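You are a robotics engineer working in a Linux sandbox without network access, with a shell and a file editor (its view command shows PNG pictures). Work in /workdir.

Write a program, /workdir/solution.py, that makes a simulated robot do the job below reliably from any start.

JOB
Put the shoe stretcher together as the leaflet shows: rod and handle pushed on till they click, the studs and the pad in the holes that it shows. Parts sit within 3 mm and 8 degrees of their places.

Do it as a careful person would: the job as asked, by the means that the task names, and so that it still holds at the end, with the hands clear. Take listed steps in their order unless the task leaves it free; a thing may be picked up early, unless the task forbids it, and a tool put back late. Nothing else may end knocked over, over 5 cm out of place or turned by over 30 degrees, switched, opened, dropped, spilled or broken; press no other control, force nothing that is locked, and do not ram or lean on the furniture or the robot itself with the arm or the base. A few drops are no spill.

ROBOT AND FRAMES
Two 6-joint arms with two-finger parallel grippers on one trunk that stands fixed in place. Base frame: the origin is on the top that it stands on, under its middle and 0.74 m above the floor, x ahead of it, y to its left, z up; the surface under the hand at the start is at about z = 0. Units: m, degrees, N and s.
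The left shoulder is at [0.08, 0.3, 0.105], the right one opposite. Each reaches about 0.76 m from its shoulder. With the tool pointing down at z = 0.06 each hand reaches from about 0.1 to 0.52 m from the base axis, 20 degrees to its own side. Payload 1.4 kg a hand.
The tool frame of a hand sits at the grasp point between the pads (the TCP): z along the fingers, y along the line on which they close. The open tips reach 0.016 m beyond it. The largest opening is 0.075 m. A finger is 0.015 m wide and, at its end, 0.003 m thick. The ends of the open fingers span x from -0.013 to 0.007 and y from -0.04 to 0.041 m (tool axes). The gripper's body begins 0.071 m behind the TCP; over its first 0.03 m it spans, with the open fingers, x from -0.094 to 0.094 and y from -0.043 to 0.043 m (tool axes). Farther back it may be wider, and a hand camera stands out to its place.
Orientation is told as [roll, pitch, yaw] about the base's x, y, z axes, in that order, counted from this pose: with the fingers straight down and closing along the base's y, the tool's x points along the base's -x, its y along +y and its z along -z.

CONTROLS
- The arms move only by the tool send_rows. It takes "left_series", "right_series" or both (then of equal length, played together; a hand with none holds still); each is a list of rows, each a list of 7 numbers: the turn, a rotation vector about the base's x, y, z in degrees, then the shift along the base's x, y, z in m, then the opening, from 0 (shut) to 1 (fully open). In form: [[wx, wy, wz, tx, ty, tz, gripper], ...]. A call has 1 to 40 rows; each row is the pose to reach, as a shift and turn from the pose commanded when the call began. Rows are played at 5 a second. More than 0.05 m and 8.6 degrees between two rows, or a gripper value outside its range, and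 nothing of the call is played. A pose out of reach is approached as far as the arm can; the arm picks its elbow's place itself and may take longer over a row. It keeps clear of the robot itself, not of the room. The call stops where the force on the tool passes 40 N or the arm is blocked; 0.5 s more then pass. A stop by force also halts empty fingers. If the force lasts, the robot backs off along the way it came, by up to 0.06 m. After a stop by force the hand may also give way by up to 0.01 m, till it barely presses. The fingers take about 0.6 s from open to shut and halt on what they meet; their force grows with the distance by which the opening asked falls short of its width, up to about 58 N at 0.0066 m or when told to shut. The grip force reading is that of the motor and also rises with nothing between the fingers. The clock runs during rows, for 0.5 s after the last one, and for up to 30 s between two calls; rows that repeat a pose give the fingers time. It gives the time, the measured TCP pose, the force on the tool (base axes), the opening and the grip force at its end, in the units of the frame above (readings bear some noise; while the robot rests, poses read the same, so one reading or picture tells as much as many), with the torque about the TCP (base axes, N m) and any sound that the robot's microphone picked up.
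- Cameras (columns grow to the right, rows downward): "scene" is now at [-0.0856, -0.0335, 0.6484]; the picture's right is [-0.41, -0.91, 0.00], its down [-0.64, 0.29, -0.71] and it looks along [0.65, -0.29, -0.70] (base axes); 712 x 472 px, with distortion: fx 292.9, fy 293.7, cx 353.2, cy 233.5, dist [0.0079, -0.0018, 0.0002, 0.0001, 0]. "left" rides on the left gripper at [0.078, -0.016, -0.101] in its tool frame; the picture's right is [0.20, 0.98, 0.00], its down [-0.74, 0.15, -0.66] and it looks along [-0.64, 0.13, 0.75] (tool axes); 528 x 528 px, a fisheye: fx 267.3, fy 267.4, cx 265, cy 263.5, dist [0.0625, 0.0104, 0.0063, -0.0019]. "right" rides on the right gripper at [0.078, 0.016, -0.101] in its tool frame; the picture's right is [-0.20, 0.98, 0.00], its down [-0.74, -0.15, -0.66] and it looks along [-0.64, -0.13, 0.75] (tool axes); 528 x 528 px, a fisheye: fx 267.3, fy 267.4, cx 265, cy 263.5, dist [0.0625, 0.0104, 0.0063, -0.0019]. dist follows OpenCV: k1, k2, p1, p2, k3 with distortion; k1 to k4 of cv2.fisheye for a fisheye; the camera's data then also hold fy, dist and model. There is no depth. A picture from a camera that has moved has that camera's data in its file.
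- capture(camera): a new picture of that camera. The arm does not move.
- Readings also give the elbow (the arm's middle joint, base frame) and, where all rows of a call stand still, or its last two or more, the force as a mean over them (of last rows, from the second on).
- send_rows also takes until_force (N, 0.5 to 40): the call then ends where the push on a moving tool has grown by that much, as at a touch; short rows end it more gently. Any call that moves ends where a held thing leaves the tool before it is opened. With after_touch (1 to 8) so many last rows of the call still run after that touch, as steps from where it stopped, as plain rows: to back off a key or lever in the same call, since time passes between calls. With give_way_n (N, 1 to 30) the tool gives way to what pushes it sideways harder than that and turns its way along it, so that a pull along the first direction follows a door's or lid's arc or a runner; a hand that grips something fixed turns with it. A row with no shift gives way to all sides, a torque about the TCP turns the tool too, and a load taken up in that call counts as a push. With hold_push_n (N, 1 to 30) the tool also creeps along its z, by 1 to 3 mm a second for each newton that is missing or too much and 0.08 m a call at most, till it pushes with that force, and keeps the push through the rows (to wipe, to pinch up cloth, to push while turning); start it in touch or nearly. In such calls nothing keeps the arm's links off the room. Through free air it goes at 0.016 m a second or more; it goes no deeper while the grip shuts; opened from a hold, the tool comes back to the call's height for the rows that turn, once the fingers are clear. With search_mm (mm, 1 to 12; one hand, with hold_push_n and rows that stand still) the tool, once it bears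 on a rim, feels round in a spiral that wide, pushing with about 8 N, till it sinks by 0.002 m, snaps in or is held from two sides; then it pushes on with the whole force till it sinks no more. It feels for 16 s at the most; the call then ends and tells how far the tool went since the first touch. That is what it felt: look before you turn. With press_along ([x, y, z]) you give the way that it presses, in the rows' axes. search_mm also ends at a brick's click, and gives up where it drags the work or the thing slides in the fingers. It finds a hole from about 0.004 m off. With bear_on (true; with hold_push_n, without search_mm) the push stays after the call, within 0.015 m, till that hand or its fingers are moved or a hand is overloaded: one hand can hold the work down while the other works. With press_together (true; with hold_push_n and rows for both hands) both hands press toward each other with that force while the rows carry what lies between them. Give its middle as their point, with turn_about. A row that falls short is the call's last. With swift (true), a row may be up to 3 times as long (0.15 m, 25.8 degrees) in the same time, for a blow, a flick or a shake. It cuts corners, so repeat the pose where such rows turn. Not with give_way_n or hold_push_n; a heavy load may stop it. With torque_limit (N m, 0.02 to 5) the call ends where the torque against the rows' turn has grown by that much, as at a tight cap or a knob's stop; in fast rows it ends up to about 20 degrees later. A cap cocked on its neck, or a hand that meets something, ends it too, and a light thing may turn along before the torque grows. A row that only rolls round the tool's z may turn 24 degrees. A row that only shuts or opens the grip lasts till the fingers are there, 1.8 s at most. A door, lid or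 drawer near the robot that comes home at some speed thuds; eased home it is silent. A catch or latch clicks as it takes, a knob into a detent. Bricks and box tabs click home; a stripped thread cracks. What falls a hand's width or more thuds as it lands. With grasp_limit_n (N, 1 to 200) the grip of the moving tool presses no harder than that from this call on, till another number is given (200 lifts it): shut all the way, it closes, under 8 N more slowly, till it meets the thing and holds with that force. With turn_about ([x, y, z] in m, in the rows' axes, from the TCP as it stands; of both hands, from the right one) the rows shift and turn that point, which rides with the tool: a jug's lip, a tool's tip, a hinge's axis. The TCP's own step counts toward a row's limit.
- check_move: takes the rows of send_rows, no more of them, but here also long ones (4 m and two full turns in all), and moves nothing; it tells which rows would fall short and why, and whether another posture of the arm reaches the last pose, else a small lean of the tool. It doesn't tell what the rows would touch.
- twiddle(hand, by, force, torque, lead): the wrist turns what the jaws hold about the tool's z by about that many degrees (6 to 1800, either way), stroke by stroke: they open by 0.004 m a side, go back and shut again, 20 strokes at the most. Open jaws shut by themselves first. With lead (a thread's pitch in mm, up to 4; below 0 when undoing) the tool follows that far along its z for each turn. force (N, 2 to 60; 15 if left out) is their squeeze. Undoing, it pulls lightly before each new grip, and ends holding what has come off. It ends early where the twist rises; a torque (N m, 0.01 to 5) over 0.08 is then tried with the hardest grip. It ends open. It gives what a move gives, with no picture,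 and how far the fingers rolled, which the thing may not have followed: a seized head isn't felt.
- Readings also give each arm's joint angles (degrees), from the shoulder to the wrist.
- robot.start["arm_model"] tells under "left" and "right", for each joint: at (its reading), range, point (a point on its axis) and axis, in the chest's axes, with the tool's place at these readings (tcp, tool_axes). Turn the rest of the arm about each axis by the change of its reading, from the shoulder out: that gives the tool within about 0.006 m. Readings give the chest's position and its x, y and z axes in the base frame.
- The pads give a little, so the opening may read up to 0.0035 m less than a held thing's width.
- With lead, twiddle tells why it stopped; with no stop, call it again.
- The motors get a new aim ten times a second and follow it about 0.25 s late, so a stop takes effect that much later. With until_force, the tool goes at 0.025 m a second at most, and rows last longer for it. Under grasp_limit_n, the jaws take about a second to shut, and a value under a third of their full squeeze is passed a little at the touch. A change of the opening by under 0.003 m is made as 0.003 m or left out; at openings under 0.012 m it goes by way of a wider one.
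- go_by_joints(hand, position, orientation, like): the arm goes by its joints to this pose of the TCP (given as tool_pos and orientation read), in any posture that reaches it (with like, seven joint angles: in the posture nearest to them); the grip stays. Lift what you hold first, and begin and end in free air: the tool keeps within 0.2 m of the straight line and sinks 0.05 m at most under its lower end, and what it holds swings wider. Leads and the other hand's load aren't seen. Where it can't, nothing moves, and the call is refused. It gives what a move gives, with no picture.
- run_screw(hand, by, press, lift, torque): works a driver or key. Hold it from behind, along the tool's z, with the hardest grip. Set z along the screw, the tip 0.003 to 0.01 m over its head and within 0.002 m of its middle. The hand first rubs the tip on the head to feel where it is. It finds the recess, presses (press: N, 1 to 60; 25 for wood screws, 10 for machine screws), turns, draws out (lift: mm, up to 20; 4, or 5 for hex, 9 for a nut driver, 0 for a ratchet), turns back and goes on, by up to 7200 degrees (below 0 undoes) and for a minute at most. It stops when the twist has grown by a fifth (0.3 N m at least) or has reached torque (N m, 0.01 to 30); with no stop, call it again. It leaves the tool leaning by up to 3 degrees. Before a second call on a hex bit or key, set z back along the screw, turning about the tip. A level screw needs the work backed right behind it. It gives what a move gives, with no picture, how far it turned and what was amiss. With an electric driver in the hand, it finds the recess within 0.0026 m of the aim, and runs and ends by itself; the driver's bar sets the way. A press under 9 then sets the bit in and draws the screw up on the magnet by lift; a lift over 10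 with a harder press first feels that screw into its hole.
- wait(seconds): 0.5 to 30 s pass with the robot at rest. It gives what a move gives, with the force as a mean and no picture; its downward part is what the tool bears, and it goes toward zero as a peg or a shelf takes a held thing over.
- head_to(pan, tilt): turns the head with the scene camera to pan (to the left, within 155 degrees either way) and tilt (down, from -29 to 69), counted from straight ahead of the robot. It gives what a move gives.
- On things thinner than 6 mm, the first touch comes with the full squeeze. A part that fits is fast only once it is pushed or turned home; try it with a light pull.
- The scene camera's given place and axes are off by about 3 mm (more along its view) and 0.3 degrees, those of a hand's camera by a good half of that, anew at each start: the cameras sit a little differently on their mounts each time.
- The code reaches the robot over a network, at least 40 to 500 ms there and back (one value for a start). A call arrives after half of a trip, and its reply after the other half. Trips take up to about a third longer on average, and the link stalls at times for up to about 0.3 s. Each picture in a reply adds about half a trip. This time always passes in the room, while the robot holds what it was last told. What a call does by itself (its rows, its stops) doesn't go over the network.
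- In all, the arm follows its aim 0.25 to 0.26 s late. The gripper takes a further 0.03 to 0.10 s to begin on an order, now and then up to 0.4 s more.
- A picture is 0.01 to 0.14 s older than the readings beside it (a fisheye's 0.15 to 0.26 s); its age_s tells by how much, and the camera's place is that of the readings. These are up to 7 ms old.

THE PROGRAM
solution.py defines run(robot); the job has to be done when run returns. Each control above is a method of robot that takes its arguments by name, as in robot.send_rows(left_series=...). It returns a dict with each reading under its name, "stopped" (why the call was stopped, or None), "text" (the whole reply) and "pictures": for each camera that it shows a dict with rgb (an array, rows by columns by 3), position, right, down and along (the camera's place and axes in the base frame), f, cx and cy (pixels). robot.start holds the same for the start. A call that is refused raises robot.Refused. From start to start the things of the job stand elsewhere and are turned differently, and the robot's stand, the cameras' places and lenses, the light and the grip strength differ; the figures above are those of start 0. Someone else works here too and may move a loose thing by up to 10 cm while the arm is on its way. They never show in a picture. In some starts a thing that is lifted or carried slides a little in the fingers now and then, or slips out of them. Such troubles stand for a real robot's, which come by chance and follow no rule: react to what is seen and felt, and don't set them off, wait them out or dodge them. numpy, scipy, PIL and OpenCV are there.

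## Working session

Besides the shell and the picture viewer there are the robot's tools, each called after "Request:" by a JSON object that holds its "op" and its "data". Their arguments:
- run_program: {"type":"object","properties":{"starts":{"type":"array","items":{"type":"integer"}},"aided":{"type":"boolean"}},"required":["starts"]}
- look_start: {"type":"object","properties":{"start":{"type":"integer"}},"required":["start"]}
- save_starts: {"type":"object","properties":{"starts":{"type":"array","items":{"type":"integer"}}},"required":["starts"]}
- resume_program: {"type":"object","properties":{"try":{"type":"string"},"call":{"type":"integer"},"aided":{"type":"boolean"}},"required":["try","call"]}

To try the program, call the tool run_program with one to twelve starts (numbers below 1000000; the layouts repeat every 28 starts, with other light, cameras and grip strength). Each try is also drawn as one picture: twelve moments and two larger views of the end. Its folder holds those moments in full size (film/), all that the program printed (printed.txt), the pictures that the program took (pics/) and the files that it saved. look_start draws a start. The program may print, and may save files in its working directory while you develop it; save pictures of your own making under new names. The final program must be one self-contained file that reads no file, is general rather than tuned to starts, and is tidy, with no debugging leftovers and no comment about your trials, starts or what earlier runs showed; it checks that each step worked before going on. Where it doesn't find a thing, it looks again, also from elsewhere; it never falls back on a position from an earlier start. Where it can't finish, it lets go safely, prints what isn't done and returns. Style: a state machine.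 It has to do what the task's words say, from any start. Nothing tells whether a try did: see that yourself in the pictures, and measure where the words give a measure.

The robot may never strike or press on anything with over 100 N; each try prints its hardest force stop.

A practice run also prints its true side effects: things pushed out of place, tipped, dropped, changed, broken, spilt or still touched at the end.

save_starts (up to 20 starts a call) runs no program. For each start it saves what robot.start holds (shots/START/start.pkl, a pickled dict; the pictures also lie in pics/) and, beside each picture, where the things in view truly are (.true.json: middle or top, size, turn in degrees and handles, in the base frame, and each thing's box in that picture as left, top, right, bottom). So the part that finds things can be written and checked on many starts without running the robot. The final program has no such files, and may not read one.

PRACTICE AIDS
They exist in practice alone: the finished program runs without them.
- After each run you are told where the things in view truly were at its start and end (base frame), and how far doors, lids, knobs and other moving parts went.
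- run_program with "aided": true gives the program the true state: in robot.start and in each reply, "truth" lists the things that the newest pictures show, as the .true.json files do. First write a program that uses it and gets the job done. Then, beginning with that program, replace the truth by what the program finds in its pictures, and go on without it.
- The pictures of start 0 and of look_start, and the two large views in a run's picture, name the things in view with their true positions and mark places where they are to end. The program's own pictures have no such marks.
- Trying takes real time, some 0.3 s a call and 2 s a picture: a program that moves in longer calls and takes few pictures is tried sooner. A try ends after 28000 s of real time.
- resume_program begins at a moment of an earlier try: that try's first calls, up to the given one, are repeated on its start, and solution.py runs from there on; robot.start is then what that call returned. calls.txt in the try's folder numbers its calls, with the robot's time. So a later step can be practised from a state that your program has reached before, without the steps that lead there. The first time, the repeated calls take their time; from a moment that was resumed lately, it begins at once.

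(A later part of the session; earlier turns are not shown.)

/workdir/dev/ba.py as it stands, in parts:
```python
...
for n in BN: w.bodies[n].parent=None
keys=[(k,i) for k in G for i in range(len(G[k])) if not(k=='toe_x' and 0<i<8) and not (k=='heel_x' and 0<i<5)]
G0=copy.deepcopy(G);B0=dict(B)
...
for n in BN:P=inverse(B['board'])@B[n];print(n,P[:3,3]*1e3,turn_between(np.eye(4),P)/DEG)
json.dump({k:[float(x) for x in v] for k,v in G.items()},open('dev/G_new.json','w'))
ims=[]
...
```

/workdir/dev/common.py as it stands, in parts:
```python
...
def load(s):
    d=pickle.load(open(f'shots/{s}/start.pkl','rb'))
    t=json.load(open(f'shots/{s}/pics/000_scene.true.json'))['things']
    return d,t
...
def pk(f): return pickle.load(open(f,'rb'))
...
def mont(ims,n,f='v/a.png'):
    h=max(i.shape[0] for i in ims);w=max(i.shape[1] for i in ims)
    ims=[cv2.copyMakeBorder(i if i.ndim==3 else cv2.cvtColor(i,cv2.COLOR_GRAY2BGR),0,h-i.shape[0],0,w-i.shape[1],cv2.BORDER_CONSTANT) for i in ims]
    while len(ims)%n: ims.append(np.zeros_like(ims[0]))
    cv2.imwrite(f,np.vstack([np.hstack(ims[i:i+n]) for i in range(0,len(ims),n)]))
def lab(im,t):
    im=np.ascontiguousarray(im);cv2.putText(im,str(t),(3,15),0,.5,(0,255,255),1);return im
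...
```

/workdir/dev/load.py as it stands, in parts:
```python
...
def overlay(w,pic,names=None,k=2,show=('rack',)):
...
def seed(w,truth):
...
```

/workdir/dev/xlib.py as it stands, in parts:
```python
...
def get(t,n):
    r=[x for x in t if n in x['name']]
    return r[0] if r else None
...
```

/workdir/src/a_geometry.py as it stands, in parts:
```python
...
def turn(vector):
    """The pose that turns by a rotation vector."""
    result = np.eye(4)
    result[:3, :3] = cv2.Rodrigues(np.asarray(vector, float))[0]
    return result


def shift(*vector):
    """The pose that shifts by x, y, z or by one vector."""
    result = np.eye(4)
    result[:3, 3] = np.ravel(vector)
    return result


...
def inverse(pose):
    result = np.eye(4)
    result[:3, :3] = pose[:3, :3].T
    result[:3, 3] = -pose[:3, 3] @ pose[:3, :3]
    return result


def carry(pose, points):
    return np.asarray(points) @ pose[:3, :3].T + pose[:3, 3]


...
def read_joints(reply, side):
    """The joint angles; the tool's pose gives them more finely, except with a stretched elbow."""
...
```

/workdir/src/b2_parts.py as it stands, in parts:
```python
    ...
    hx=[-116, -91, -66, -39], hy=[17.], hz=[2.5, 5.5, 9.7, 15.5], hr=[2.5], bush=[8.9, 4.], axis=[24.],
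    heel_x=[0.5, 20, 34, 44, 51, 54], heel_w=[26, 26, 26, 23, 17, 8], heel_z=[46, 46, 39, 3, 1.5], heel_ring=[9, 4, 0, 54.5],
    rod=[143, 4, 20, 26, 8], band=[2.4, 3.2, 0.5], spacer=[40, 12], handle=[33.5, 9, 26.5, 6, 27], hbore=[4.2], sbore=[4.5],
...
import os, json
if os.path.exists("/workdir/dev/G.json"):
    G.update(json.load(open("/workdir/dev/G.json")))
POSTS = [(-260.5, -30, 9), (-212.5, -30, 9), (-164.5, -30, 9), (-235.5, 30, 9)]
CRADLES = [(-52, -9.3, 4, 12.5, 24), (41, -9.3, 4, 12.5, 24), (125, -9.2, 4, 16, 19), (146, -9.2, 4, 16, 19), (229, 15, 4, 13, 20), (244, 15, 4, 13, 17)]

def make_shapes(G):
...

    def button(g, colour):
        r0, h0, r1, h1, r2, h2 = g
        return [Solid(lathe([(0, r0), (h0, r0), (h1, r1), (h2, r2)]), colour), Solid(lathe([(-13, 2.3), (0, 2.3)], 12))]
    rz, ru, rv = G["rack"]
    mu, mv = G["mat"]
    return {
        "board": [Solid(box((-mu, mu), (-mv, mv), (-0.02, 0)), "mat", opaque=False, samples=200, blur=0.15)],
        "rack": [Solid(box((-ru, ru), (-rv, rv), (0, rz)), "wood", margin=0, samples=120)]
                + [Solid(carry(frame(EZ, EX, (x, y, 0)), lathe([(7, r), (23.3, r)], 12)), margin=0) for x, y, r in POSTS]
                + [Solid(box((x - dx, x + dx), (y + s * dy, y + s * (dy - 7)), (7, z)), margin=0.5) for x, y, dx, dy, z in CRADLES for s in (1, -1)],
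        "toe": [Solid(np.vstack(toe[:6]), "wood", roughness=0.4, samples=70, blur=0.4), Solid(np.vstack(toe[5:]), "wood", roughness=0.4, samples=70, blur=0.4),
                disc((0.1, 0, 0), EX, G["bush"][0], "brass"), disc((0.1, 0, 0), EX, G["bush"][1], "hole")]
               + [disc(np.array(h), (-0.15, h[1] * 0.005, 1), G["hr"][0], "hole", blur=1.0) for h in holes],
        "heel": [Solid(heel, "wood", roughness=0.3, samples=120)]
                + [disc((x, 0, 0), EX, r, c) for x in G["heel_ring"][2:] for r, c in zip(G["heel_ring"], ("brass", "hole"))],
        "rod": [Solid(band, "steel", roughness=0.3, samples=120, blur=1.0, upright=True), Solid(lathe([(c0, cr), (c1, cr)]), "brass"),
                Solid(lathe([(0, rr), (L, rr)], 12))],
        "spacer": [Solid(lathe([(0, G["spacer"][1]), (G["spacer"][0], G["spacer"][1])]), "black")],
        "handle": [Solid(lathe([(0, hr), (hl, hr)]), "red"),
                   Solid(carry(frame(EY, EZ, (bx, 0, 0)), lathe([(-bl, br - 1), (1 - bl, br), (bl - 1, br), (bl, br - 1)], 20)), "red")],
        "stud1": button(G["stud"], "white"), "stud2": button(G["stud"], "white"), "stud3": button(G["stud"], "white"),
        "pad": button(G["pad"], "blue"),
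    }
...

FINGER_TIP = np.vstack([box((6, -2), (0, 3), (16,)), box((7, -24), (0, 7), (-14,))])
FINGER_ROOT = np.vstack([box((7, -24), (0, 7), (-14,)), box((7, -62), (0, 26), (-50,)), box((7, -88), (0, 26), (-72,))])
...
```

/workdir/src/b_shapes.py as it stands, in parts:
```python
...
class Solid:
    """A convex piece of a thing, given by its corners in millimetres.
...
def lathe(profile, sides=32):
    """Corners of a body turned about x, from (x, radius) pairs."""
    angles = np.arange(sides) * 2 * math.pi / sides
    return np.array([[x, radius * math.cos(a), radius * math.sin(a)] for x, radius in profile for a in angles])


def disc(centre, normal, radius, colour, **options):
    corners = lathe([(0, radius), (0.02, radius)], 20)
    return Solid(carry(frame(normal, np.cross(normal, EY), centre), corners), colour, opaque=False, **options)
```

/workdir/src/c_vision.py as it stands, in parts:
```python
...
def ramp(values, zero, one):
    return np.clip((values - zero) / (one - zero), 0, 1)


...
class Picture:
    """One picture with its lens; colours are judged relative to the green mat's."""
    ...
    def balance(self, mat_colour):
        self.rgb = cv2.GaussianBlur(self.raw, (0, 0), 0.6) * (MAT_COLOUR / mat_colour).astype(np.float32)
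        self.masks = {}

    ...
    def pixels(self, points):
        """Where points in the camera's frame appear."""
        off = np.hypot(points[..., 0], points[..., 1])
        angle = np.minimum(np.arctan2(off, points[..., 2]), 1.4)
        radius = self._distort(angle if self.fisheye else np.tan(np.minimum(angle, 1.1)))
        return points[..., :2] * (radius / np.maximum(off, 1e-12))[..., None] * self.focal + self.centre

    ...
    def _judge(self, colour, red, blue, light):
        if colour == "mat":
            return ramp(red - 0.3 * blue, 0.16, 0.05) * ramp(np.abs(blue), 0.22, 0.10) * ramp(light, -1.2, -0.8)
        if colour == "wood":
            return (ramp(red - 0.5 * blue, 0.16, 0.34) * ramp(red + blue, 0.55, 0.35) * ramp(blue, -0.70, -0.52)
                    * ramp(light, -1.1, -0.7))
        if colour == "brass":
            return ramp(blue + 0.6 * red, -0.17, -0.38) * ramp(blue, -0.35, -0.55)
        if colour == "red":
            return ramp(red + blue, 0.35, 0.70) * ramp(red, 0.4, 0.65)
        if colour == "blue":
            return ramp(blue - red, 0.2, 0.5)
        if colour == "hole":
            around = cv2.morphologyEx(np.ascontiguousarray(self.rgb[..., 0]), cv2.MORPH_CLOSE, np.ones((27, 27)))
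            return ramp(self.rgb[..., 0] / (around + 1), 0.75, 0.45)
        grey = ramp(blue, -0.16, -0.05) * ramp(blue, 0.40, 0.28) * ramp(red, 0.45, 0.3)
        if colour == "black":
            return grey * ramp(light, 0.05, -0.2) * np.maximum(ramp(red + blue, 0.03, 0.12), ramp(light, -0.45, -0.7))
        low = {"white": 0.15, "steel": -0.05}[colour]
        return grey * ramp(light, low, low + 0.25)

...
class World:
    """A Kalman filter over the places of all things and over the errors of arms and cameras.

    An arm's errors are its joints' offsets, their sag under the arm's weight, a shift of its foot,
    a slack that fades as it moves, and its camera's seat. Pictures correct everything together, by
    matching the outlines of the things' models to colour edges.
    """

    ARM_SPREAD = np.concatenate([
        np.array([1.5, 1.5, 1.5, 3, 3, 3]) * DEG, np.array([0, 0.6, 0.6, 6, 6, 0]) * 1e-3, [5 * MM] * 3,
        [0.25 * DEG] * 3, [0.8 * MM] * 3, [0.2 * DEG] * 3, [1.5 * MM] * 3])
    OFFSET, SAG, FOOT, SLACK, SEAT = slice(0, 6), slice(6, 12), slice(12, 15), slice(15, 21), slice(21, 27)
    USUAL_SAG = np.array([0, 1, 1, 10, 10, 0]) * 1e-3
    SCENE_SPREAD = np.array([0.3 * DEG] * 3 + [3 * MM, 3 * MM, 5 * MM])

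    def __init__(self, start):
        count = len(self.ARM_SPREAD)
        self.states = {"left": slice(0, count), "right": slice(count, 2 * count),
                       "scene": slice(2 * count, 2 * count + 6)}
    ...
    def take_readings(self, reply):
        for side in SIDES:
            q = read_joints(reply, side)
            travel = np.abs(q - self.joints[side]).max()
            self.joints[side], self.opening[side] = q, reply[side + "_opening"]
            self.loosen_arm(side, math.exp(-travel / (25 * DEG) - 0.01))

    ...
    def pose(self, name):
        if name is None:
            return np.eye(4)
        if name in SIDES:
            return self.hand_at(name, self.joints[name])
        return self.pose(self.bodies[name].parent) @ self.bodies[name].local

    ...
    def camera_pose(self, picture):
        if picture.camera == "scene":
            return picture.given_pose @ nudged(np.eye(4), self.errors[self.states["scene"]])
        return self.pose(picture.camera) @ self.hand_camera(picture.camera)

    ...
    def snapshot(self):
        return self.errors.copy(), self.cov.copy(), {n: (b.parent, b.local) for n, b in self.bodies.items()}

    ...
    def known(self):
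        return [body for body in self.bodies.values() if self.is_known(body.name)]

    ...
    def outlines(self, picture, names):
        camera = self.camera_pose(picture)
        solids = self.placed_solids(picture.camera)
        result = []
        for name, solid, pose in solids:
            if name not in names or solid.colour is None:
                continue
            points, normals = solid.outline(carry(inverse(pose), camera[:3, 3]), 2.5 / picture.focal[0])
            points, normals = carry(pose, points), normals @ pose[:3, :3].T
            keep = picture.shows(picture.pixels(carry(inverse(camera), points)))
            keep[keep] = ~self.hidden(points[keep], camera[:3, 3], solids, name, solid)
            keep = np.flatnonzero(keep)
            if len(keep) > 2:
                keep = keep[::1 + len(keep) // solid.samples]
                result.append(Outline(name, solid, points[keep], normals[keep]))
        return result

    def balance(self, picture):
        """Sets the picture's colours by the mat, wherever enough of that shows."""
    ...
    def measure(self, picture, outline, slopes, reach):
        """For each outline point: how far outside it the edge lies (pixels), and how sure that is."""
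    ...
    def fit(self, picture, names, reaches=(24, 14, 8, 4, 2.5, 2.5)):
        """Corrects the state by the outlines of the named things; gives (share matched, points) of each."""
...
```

View /workdir/v/a.png

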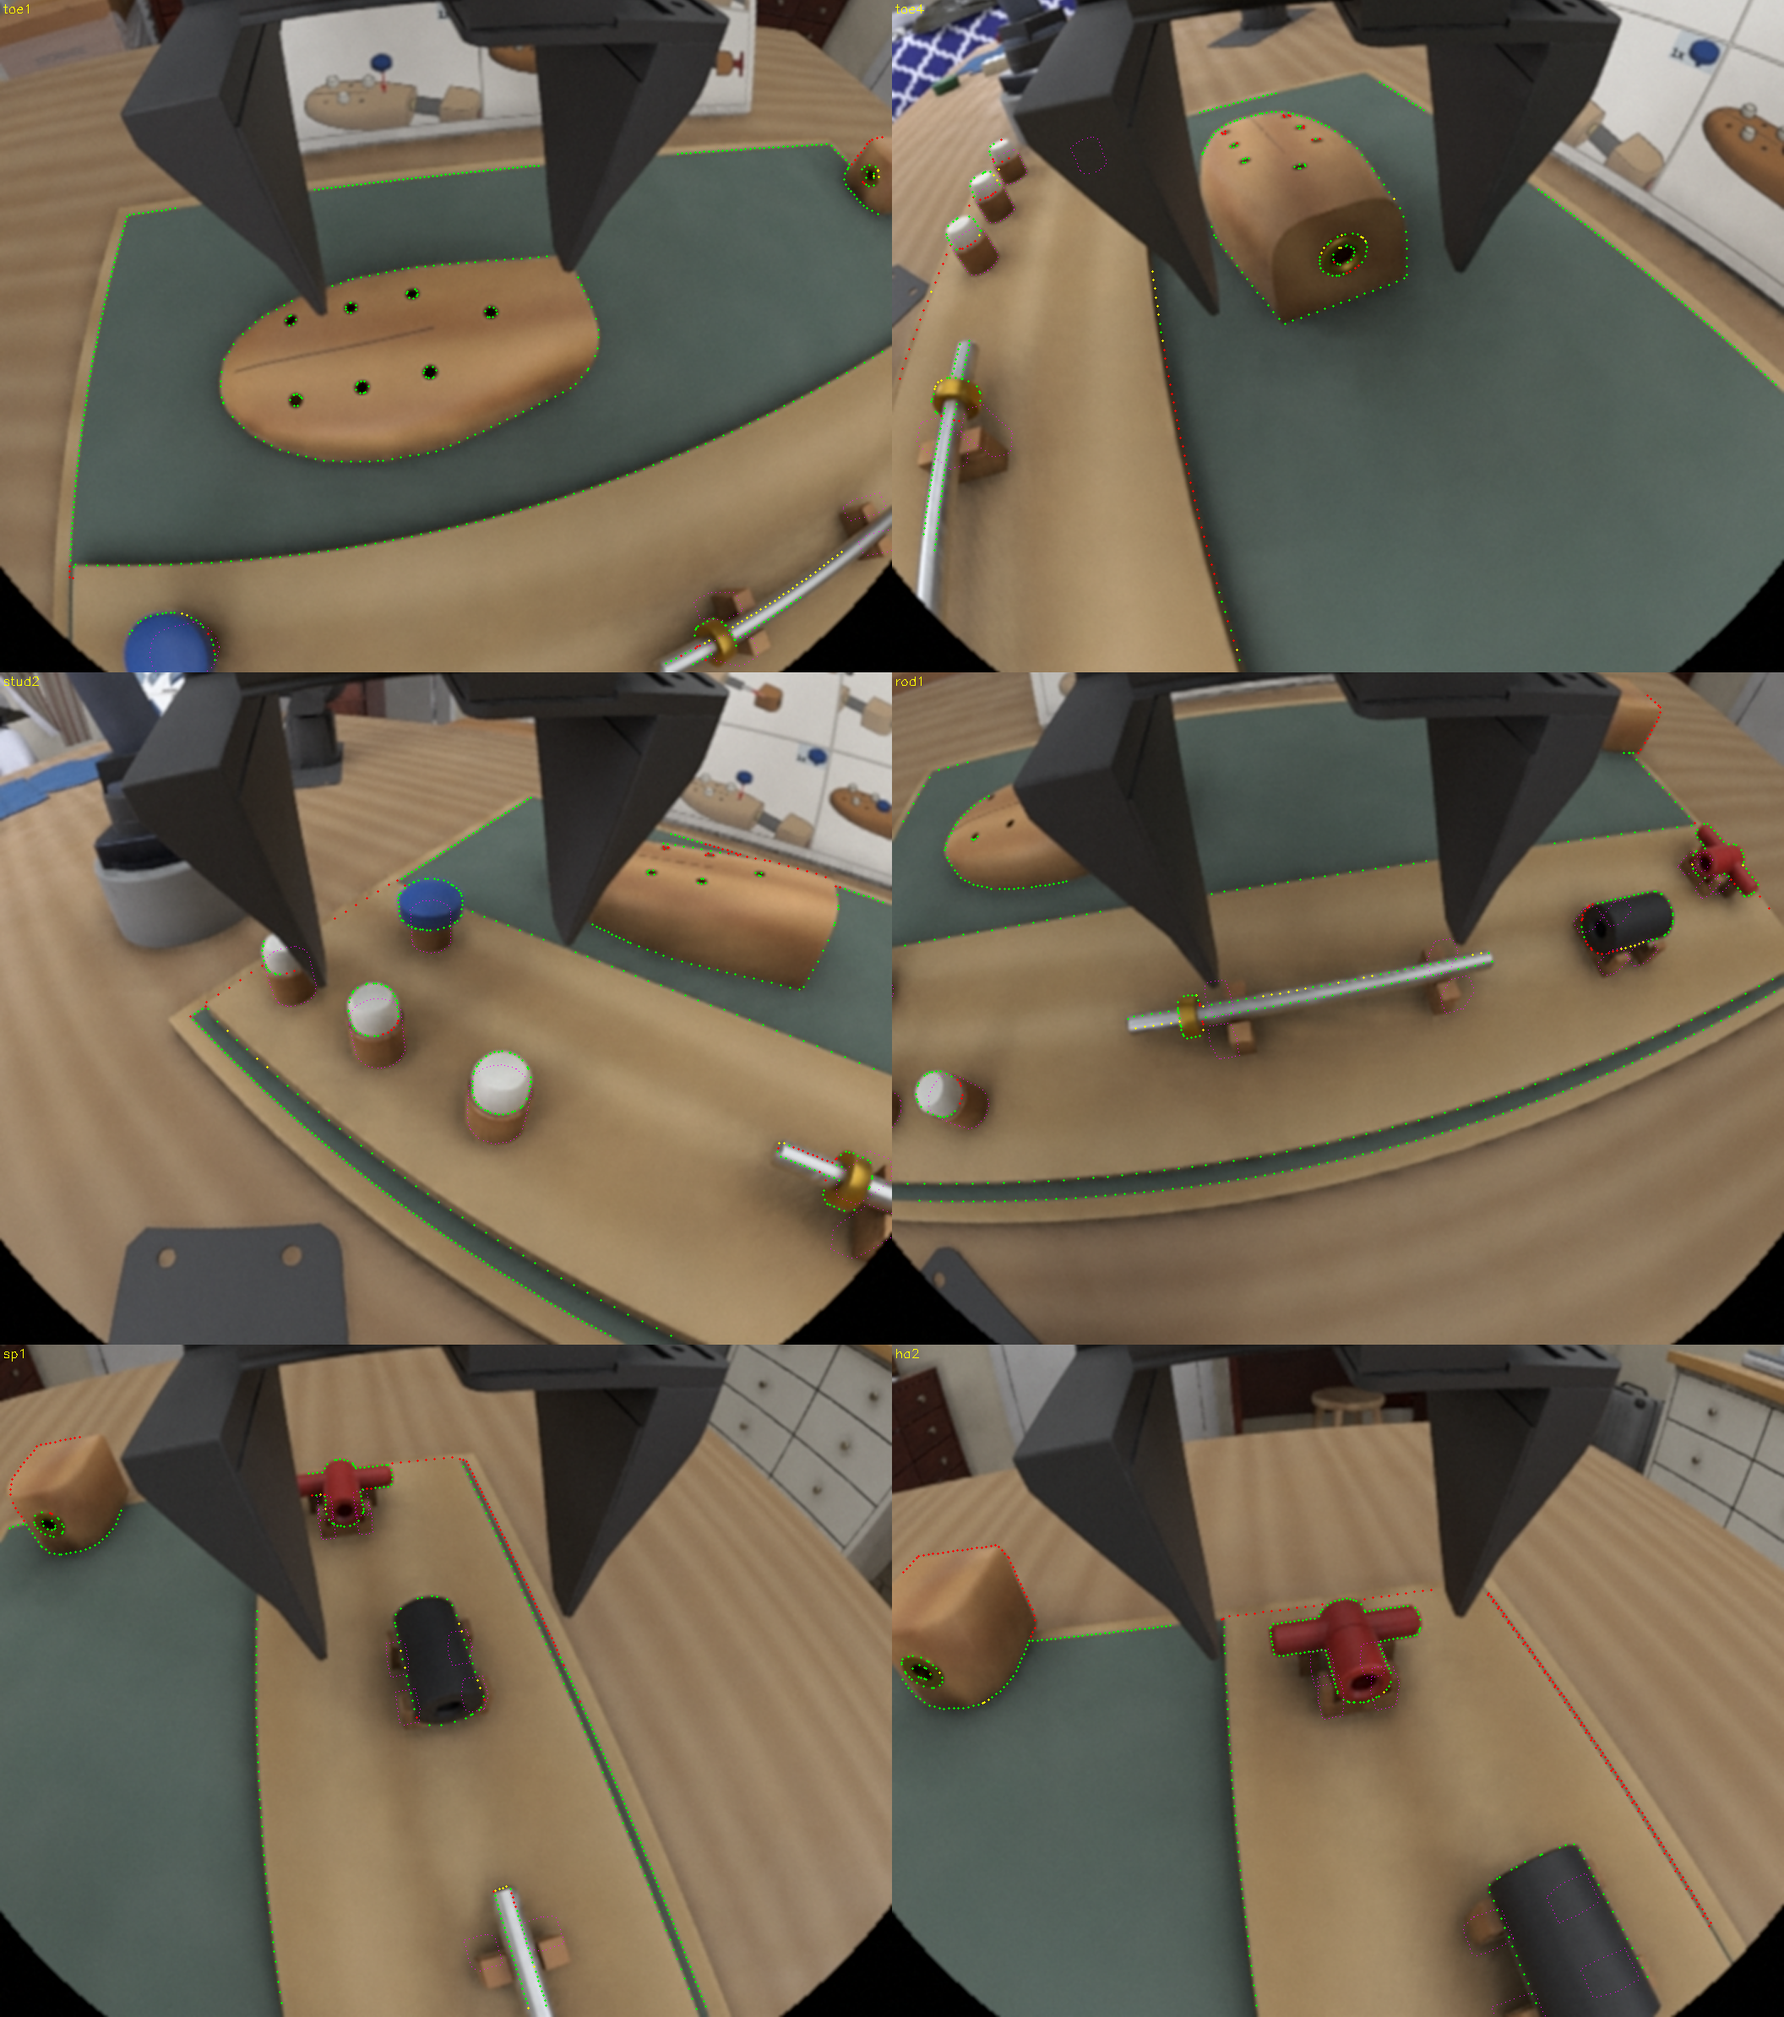

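```bash
cd /workdir; python - <<'E'
import json
G=json.load(open('dev/G_new.json'))
G['band']=[2.35,2.7,-0.9];G['bush']=[9,-1,0];G['heel_ring']=[9,-0.0,0.5,53,54]
G['heel_x']=[0.5,30,38,44,49,52,53.6];G['heel_w']=[26,26,25.5,23,19,14,6];G['toe_x'][-1]=-1
json.dump(G,open('dev/G.json','w'))
s=open('src/b2_parts.py').read()
s=s.replace('''[Solid(box((-ru, ru), (-rv, rv), (0, rz)), "wood", margin=0, samples=120)]''','''[Solid(box((-ru, ru), (-rv, rv), (rz - 0.02, rz)), "wood", opaque=False, samples=120),
                 Solid(box((0.2 - ru, ru - 0.2), (0.2 - rv, rv - 0.2), (0, rz - 0.2)), "wood", roughness=0, margin=0, samples=0)]''')
s=s.replace('''disc((0.1, 0, 0), EX, G["bush"][0], "brass"), disc((0.1, 0, 0), EX, G["bush"][1], "hole")]''','''Solid(lathe([(x, G["bush"][0]) for x in G["bush"][1:]]), "brass", opaque=False, roughness=0.2)]''')
s=s.replace('''+ [disc((x, 0, 0), EX, r, c) for x in G["heel_ring"][2:] for r, c in zip(G["heel_ring"], ("brass", "hole"))],''','''+ [Solid(lathe([(x, G["heel_ring"][0]) for x in G["heel_ring"][i:i + 2]]), "brass", opaque=False) for i in (1, 3)],''')
s=s.replace("(-52, -9.3, 4, 12.5, 24), (41, -9.3, 4, 12.5, 24)","(-47, -9.3, 4, 12.5, 24), (42, -9.3, 4, 12.5, 24)")
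a=s.index('FINGER_TIP =');b=s.index('PALM =')
s=s[:a]+'''F = dict(f=[6, -2, 3, 16, 7, -24, 7, 0, 0])
if os.path.exists("/workdir/dev/F.json"):
    F.update(json.load(open("/workdir/dev/F.json")))


def make_fingers(F):
    x0, x1, t0, z0, x2, x3, t1, y0, y1 = F["f"]
    tip = np.vstack([box((x0, x1), (y0, t0), (z0,)), box((x2, x3), (y1, t1), (-14,))])
    root = np.vstack([box((x2 + 0.1, x3 - 0.1), (y1 - 0.1, t1 + 0.1), (-13,)), box((7, -62), (0, 26), (-50,)), box((7, -88), (0, 26), (-72,))])
    return {sign: [Solid(tip * [1, sign, 1], "finger", margin=1.0), Solid(root * [1, sign, 1], "finger", margin=2, samples=0)] for sign in (1, -1)}


FINGERS = make_fingers(F)
'''+s[b:]
open('src/b2_parts.py','w').write(s)
s=open('src/c_vision.py').read()
s=s.replace("if name not in names or solid.colour is None:","if name not in names or solid.colour is None or not solid.samples:")
s=s.replace('''        if colour == "black":''','''        if colour == "finger":
            return ramp(light, -0.15, -0.4) * ramp(blue, -0.35, -0.2) * ramp(np.abs(red - 0.15), 0.35, 0.2)
        if colour == "black":''')
open('src/c_vision.py','w').write(s)
s=open('dev/ba.py').read()
s=s.replace("k=='heel_x' and 0<i<5","k=='heel_x' and 0<i<6")
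open('dev/ba.py','w').write(s)
E
cat > dev/t13.py <<'E'
exec(open('dev/load.py').read())
ims=[]
for s in (0,1,2,5,8,9):
  d,t=load_start(s);w=World(d)
  for side in SIDES:
    pic=Picture(side,d['pictures'][side]);pic.balance(np.array([85,97,90.]));ims.append(lab(overlay(w,pic,k=3)[500:1050,450:1150].copy(),s))
    if s==0:print(read_joints(d,side)/DEG,d[side+'_joint angles'],w.mount[side])
mont(ims,3)
E
python dev/t13.py;python dev/ba.py toe1 | head -60; cp v/a.png v/b.png; python dev/t13.py >/dev/null
```

```text
[-0.51 25.25 75.98 79.87  0.21 -0.51] [0.5, 25.2, 0.0, 76.0, 79.9, 89.7, 0.5] [[ 0.2  -0.74 -0.64  0.08]
 [ 0.98  0.15  0.13 -0.02]
 [-0.   -0.66  0.75 -0.1 ]
 [ 0.    0.    0.    1.  ]]
[-62.18  21.62  80.23  77.85   0.5  -61.98] [-62.1, 21.6, 0.0, 80.2, 77.9, 90.5, -62.0] [[-0.2  -0.74 -0.64  0.08]
 [ 0.98 -0.15 -0.13  0.02]
 [-0.   -0.66  0.75 -0.1 ]
 [ 0.    0.    0.    1.  ]]
('board', 0) 2962 0.88 -0.01 0.10
('rack', 0) 1319 0.74 0.01 0.20
('toe', 0) 353 1.00 0.00 0.13
('toe', 1) 562 0.98 -0.01 0.29
('toe', 2) 115 0.74 -0.12 0.60
('toe', 3) 33 0.79 0.05 0.18
('toe', 4) 37 0.89 0.11 0.17
('toe', 5) 28 0.79 0.07 0.24
('toe', 6) 37 0.97 0.06 0.25
('toe', 7) 25 0.80 -0.04 0.15
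('toe', 8) 37 1.00 0.01 0.19
('toe', 9) 41 1.00 0.05 0.23
('heel', 0) 665 0.44 -0.04 0.45
('heel', 2) 206 0.90 -0.56 0.61
('rod', 0) 770 0.94 -0.11 0.78
('rod', 1) 227 0.83 -0.05 0.45
('spacer', 0) 326 0.87 0.07 0.49
('handle', 0) 242 1.00 0.06 0.49
('handle', 1) 263 0.94 0.03 0.38
('pad', 0) 238 0.99 -0.01 0.25
('stud1', 0) 112 0.80 0.03 0.33
('stud2', 0) 156 0.86 -0.02 0.41
('stud3', 0) 208 0.89 0.01 0.26
toe_x [-151.99, -149.0, -142.0, -130.0, -112.0, -90.0, -66.0, -35.0, -1.92]
toe_w [2.85, 12.18, 20.11, 28.07, 35.0, 38.61, 38.68, 32.22, 25.6]
toe_h [10.44, 15.96, 20.96, 25.23, 28.35, 31.14, 34.5, 40.91, 44.15]
toe_n [3.76, 3.97]
hx [-117.05, -92.06, -67.07, -40.06]
hy [16.97]
hz [2.23, 5.64, 9.41, 14.98]
hr [2.32]
bush [8.29, -2.15, -0.25]
axis [24.0]
heel_x [0.5, 30.0, 38.0, 44.0, 49.0, 52.0, 54.19]
heel_w [26.59, 26.55, 26.26, 23.33, 19.58, 15.56, 7.41]
heel_z [45.99, 45.95, 40.1, 3.13, 1.78]
heel_ring [9.2, 0.0, 0.5, 53.73, 54.12]
rod [143.0, 4.0, 20.73, 26.49, 7.71]
band [2.39, 2.34, -2.23]
spacer [39.61, 11.65]
handle [32.6, 8.86, 25.75, 5.71, 26.29]
hbore [4.2]
sbore [4.5]
stud [7.96, 6.08, 6.94, 9.11, 2.93, 10.74]
pad [13.72, 7.29, 10.83, 10.17, 5.0, 11.8]
rack [7.31, 285.01, 59.98]
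mat [292.02, 156.76]
board [0. 0. 0.] [0. 0. 0.]
rack [ -0.04 -89.88   0.1 ] [-0.02  0.03  0.01]
toe [-68.26  40.26  24.07] [0.02 0.05 0.1 ]
heel [306.14  90.68  23.93] [ -0.15   0.02 177.81]
rod [-86.08 -99.1   23.33] [0.03 0.17 0.07]
spacer [115.01 -98.95  26.18] [-0.08  0.22  0.13]
handle [222.11 -74.96  25.24] [0.1  0.26 0.01]
stud1 [-260.35 -120.12   24.03] [ -0.37 -90.03  -0.48]
stud2 [-212.39 -120.04   23.93] [ -0.1  -90.04  -0.3 ]
stud3 [-164.38 -119.94   23.87] [  0.01 -89.91   0.02]
pad [-235.33  -59.89   23.57] [  0.16 -89.84   0.15]
```

View /workdir/v/a.png

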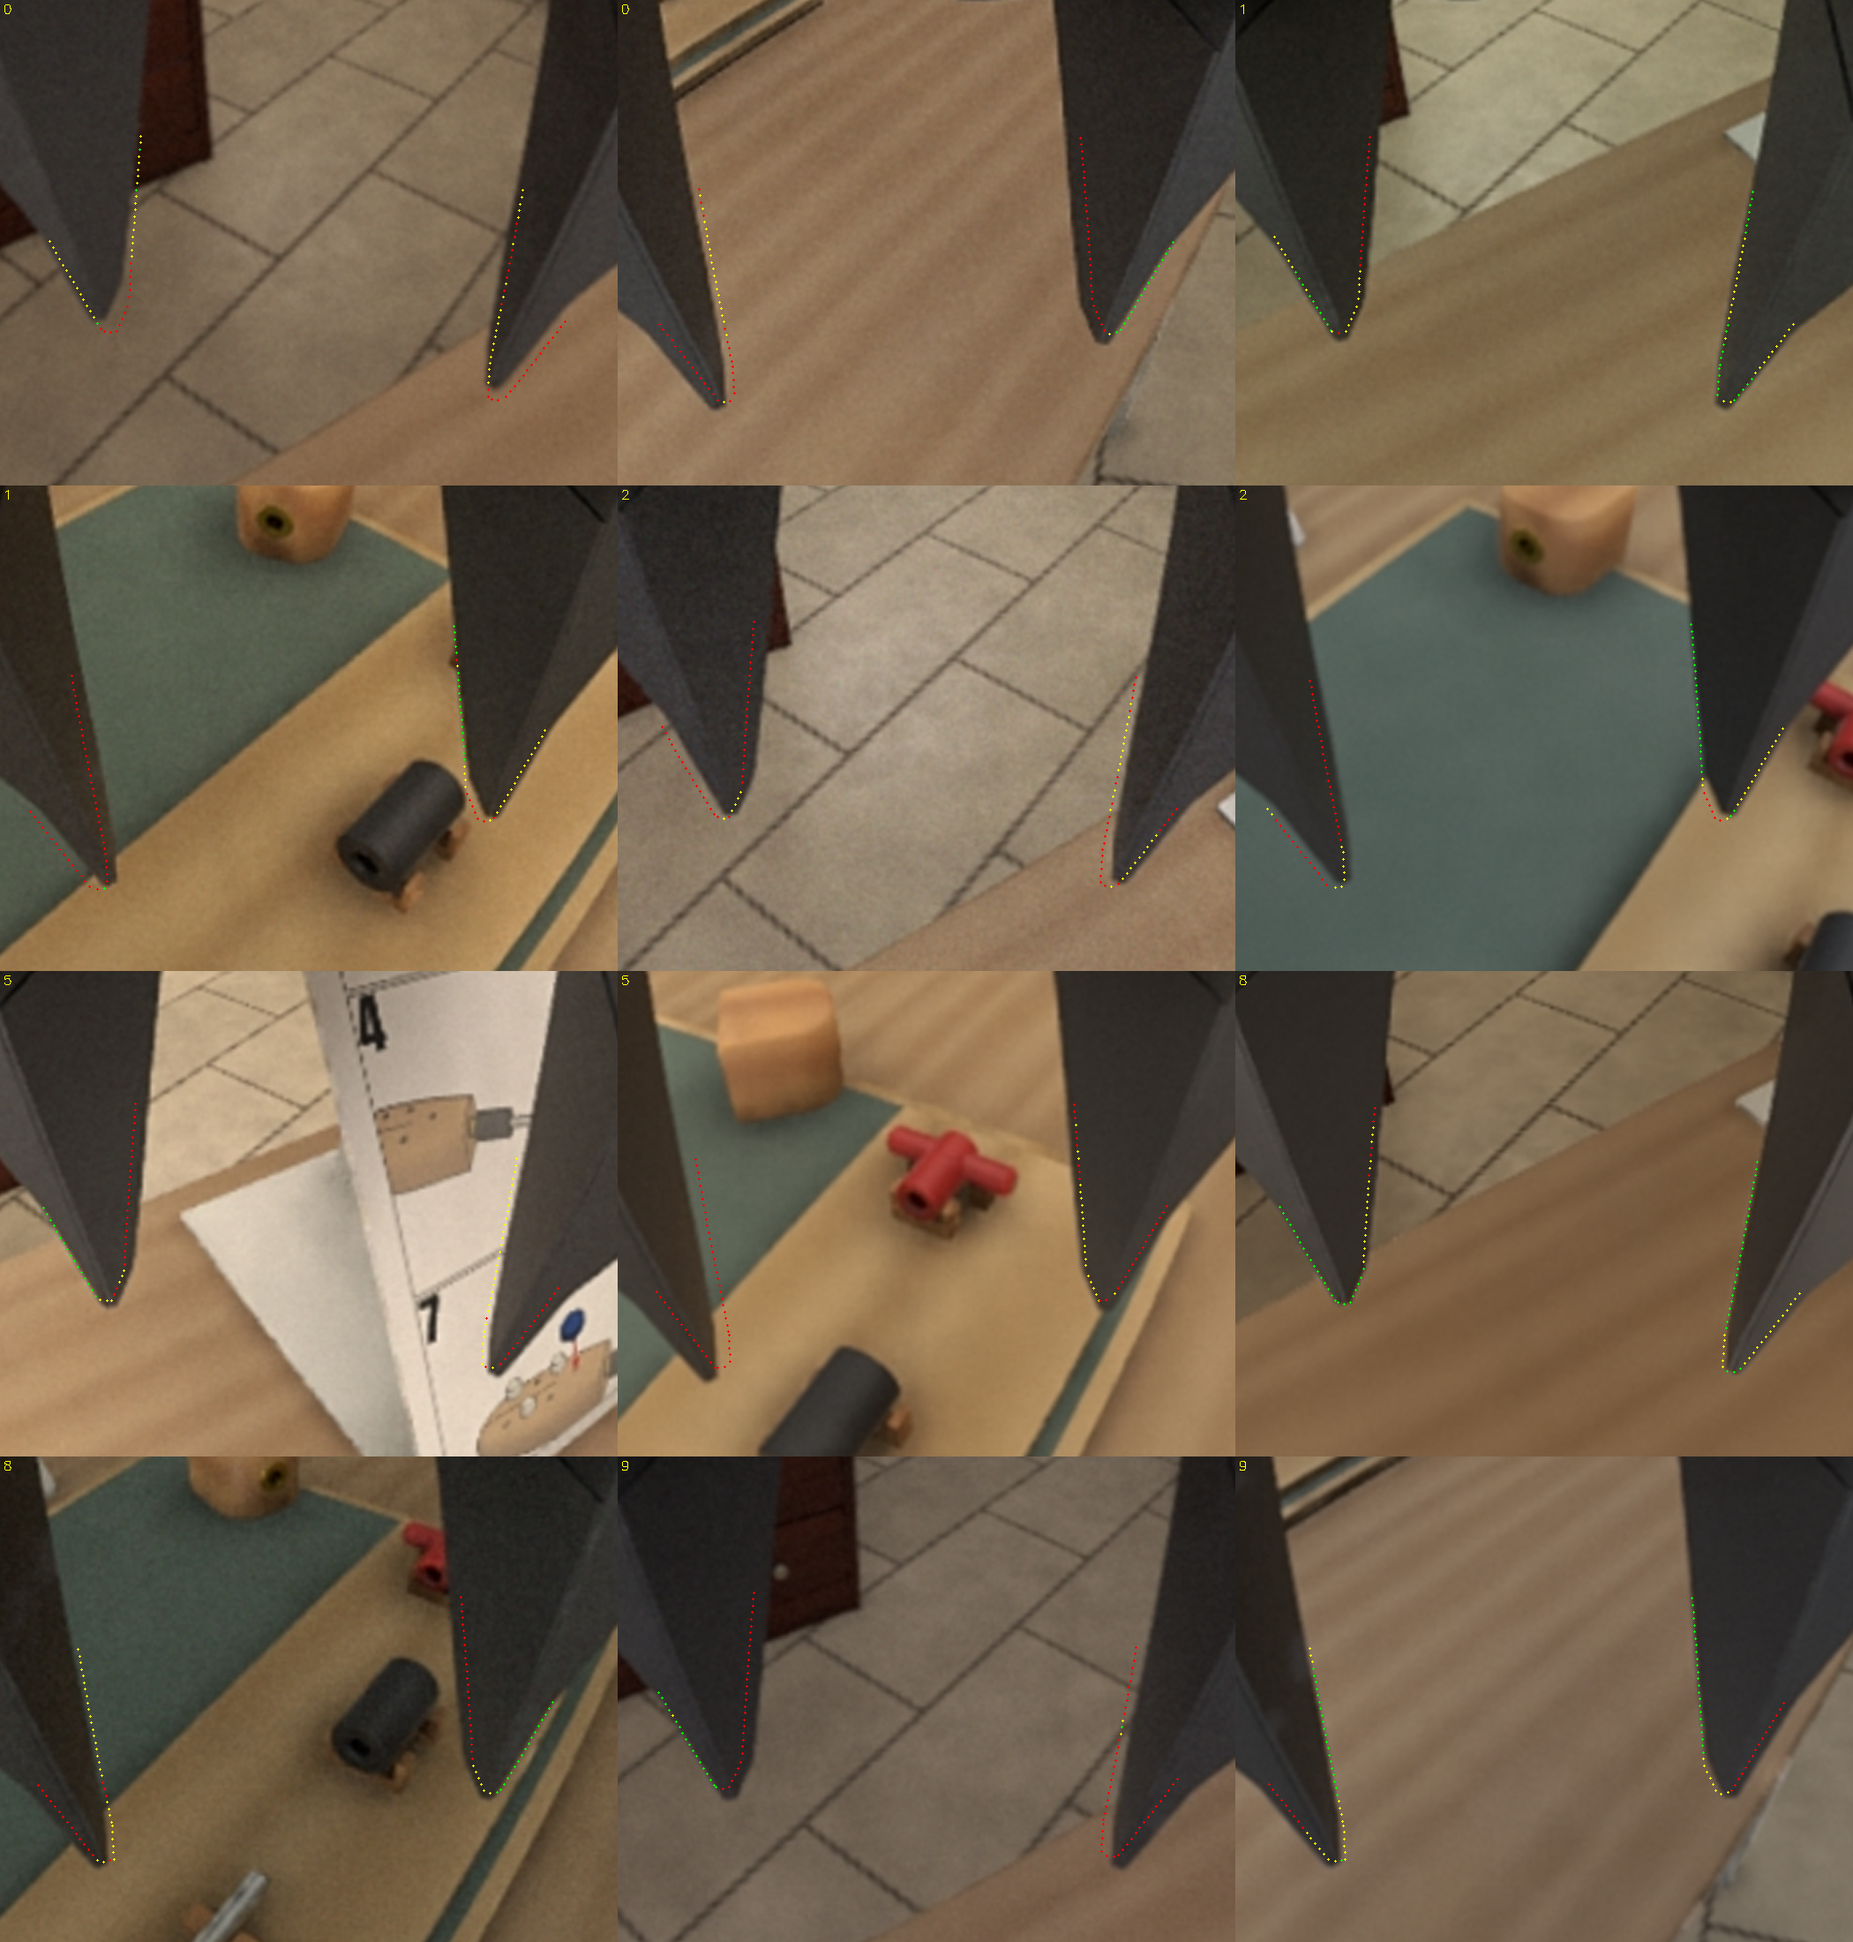

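```bash
cd /workdir; python - <<'E'
import json
G=json.load(open('dev/G_new.json'))
G['band']=[2.4,2.8,-0.9];G['bush']=[8.5,-2,0];G['heel_ring']=[9.0,0,.5,53.9,54.3];G['heel_w']=[26.2,26.2,26,23.3,19.5,15.3,7.4];G['toe_x'][-1]=-2
json.dump(G,open('dev/G.json','w'))
E
cat > dev/baf.py <<'E'
exec(open('dev/load.py').read())
import copy
RealSolid=Solid
class Light:
    def __init__(s,corners,*a,**k): s.corners=np.asarray(corners,float)*MM
def light(G):
    global Solid
    Solid=Light
    try: return make_fingers(G)
    finally: Solid=RealSolid
V=[]
for s in range(28):
  d,t=load_start(s)
  for side in SIDES:
    pic=Picture(side,d['pictures'][side]);V.append(dict(d=d,pic=pic,side=side,id=len(V),read=d))
d,t=load_start(2)
for n in 'g10 g20 g30 g45 g60 g80'.split():
    p=pk('runs/005_start2/'+n+'.pkl');V.append(dict(d=d,pic=Picture('right',p),side='right',id=5,read=p['read']))
seat=np.zeros((56,6));F0=copy.deepcopy(F);nf=len(F['f'])
for it,reach in enumerate([10,8,6,4,3,2.5,2.5]):
    FINGERS.update(make_fingers(F));N=56*6+nf;H=np.zeros((N,N));g=np.zeros(N);L0=light(F);Ls=[]
    for i in range(nf):
        F2=copy.deepcopy(F);F2['f'][i]+=.01;Ls.append(light(F2))
    st=[]
    for v in V:
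        side=v['side'];w=World(v['d']);w.take_readings(v['read']);w.errors[w.states[side]][w.SEAT]=seat[v['id']];pic=v['pic'];cam=w.camera_pose(pic);eye=cam[:3,3];P=w.pose(side);v['w']=w
        for o in w.outlines(pic,[side]):
            off,sure=w.measure(pic,o,np.ones((len(o.points),len(w.cov)))*100,reach)
            sc=pic.focal[0]/np.linalg.norm(o.points-eye,axis=1);J=np.zeros((len(off),N))
            J[:,6*v['id']:6*v['id']+6]=-sc[:,None]*np.hstack([np.cross(o.points-eye,o.normals)@cam[:3,:3],o.normals@cam[:3,:3]])
            sg=1 if o.solid is FINGERS[1][0] else -1;nl=o.normals@P[:3,:3];C=L0[sg][0].corners
            h=nl@C.T;pl=carry(inverse(P),o.points)-[0,sg*w.opening[side]/2,0];near=h>h.max(1,keepdims=True)-2e-6
            wt=near/(np.linalg.norm(pl[:,None]-C,axis=2)+1e-7);wt/=wt.sum(1,keepdims=True)
            for j,L in enumerate(Ls):J[:,N-nf+j]=sc*((nl@((L[sg][0].corners-C)/.01).T)*wt).sum(1)
            W=sure/.7**2/(1+(off/(reach/3))**2);H+=J.T@(W[:,None]*J);g+=J.T@(W*off);st.append(np.c_[off,sure])
    sp=np.tile([.15*DEG]*3+[1.*MM]*3,56);i=np.arange(336);H[i,i]+=1/sp**2;g[i]-=seat.ravel()/sp**2
    i=np.arange(336,N);H[i,i]+=1/4;g[i]-=(np.array(F['f'])-F0['f'])/4
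    x=np.linalg.solve(H,g);seat+=x[:336].reshape(56,6);F['f']=[round(float(a),2) for a in F['f']+x[336:]]
    st=np.vstack(st);print(F,(st[:,1]>0).mean(),st[st[:,1]>0,0].std())
sc=np.array([1/DEG]*3+[1e3]*3)
for k in (0,1):print((seat[k::2]*sc).mean(0),(seat[k::2]*sc).std(0))
print(seat[5]*sc)
json.dump(F,open('dev/F_new.json','w'))
mont([overlay(v['w'],v['pic'],k=3)[500:1050,450:1150].copy() for v in V[4:7]+V[-6::2]],3)
E
time python dev/baf.py
```

```text
{'f': [5.99, -4.59, 2.92, 15.45, 6.58, -31.15, 7.78, 0.03, 0.55]} 0.9655114682738992 2.9359057195110227
{'f': [6.21, -5.55, 2.78, 15.39, 6.39, -31.81, 7.95, -0.01, 0.79]} 0.9805810160012428 0.5612648178476732
{'f': [6.25, -5.68, 2.75, 15.34, 6.37, -31.78, 7.97, -0.02, 0.81]} 0.9787985865724381 0.40963590817509304
{'f': [6.25, -5.69, 2.75, 15.33, 6.35, -31.74, 7.99, -0.02, 0.8]} 0.9771086188354586 0.3196915789323849
{'f': [6.24, -5.69, 2.74, 15.33, 6.33, -31.7, 8.0, -0.02, 0.79]} 0.9746387949584998 0.27897991516969795
{'f': [6.23, -5.69, 2.75, 15.35, 6.31, -31.69, 8.02, -0.02, 0.79]} 0.9743076923076923 0.27295139313185235
{'f': [6.23, -5.69, 2.75, 15.35, 6.3, -31.69, 8.02, -0.02, 0.79]} 0.9737044441027218 0.2623297143508456
[-0.02  0.02  0.02  0.23  0.21 -0.22] [0.06 0.06 0.07 1.02 1.16 1.92]
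[ 0.01  0.01 -0.03 -0.07 -0.21  0.15] [0.05 0.06 0.07 1.13 0.97 2.44]
[ 0.01  0.1  -0.07  1.12 -0.65 -0.42]
real	0m7.087s
user	0m11.595s
sys	0m1.633s
```

View /workdir/v/a.png

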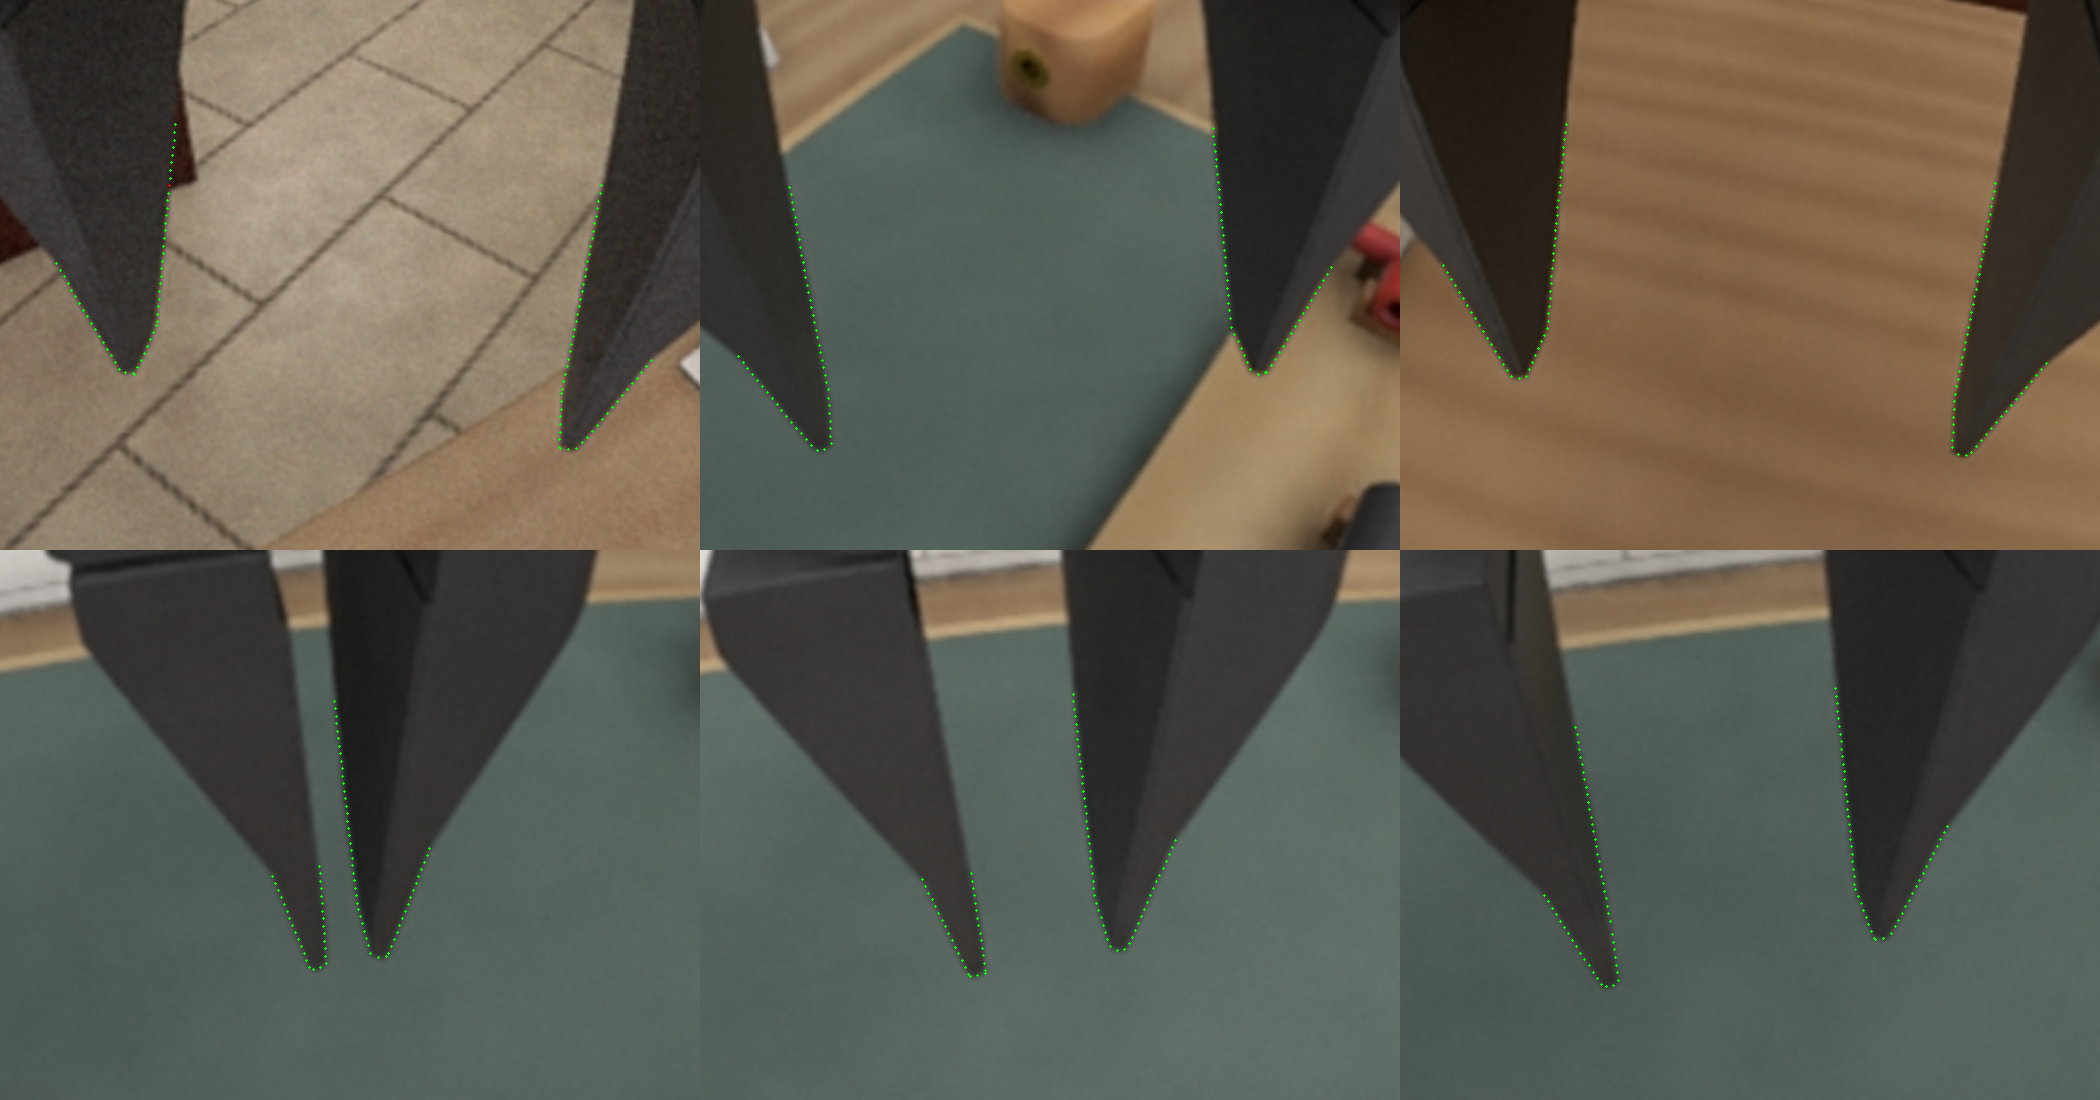

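```bash
cd /workdir; cp dev/F_new.json dev/F.json; sed -i 's/\[0.2 \* DEG\] \* 3, \[1.5 \* MM\] \* 3\])/[0.2 * DEG] * 3, [1.3 * MM, 1.3 * MM, 2.5 * MM]])/' src/c_vision.py; cat > dev/t14.py <<'E'
exec(open('dev/load.py').read())
ims=[]
for s in (0,3,4,7,12,20):
  d,t=load_start(s);w=World(d);seed(w,t);pic=Picture('scene',d['pictures']['scene']);w.balance(pic)
  s0=w.snapshot();w.fit(pic,['board','rack']);w.fit(pic,[b.name for b in w.known()])
  im=overlay(w,pic,k=2,show=('left','right','left arm','right arm'))
  l=get(t,'leaflet');P=shift(*l['centre'][:2],0)@turn(EZ*l['yaw']*DEG)
  c=carry(inverse(w.camera_pose(pic))@P,[[-.21,-.0965,0],[.21,-.0965,0],[.21,.0965,.265],[-.21,.0965,.265]])
  cv2.polylines(im,[np.int32(pic.pixels(c)*2)],True,(255,0,0),1)
  ims.append(lab(im[:800,200:1200].copy(),s))
mont(ims,2)
E
python dev/t14.py
```

```text
(no output)
```

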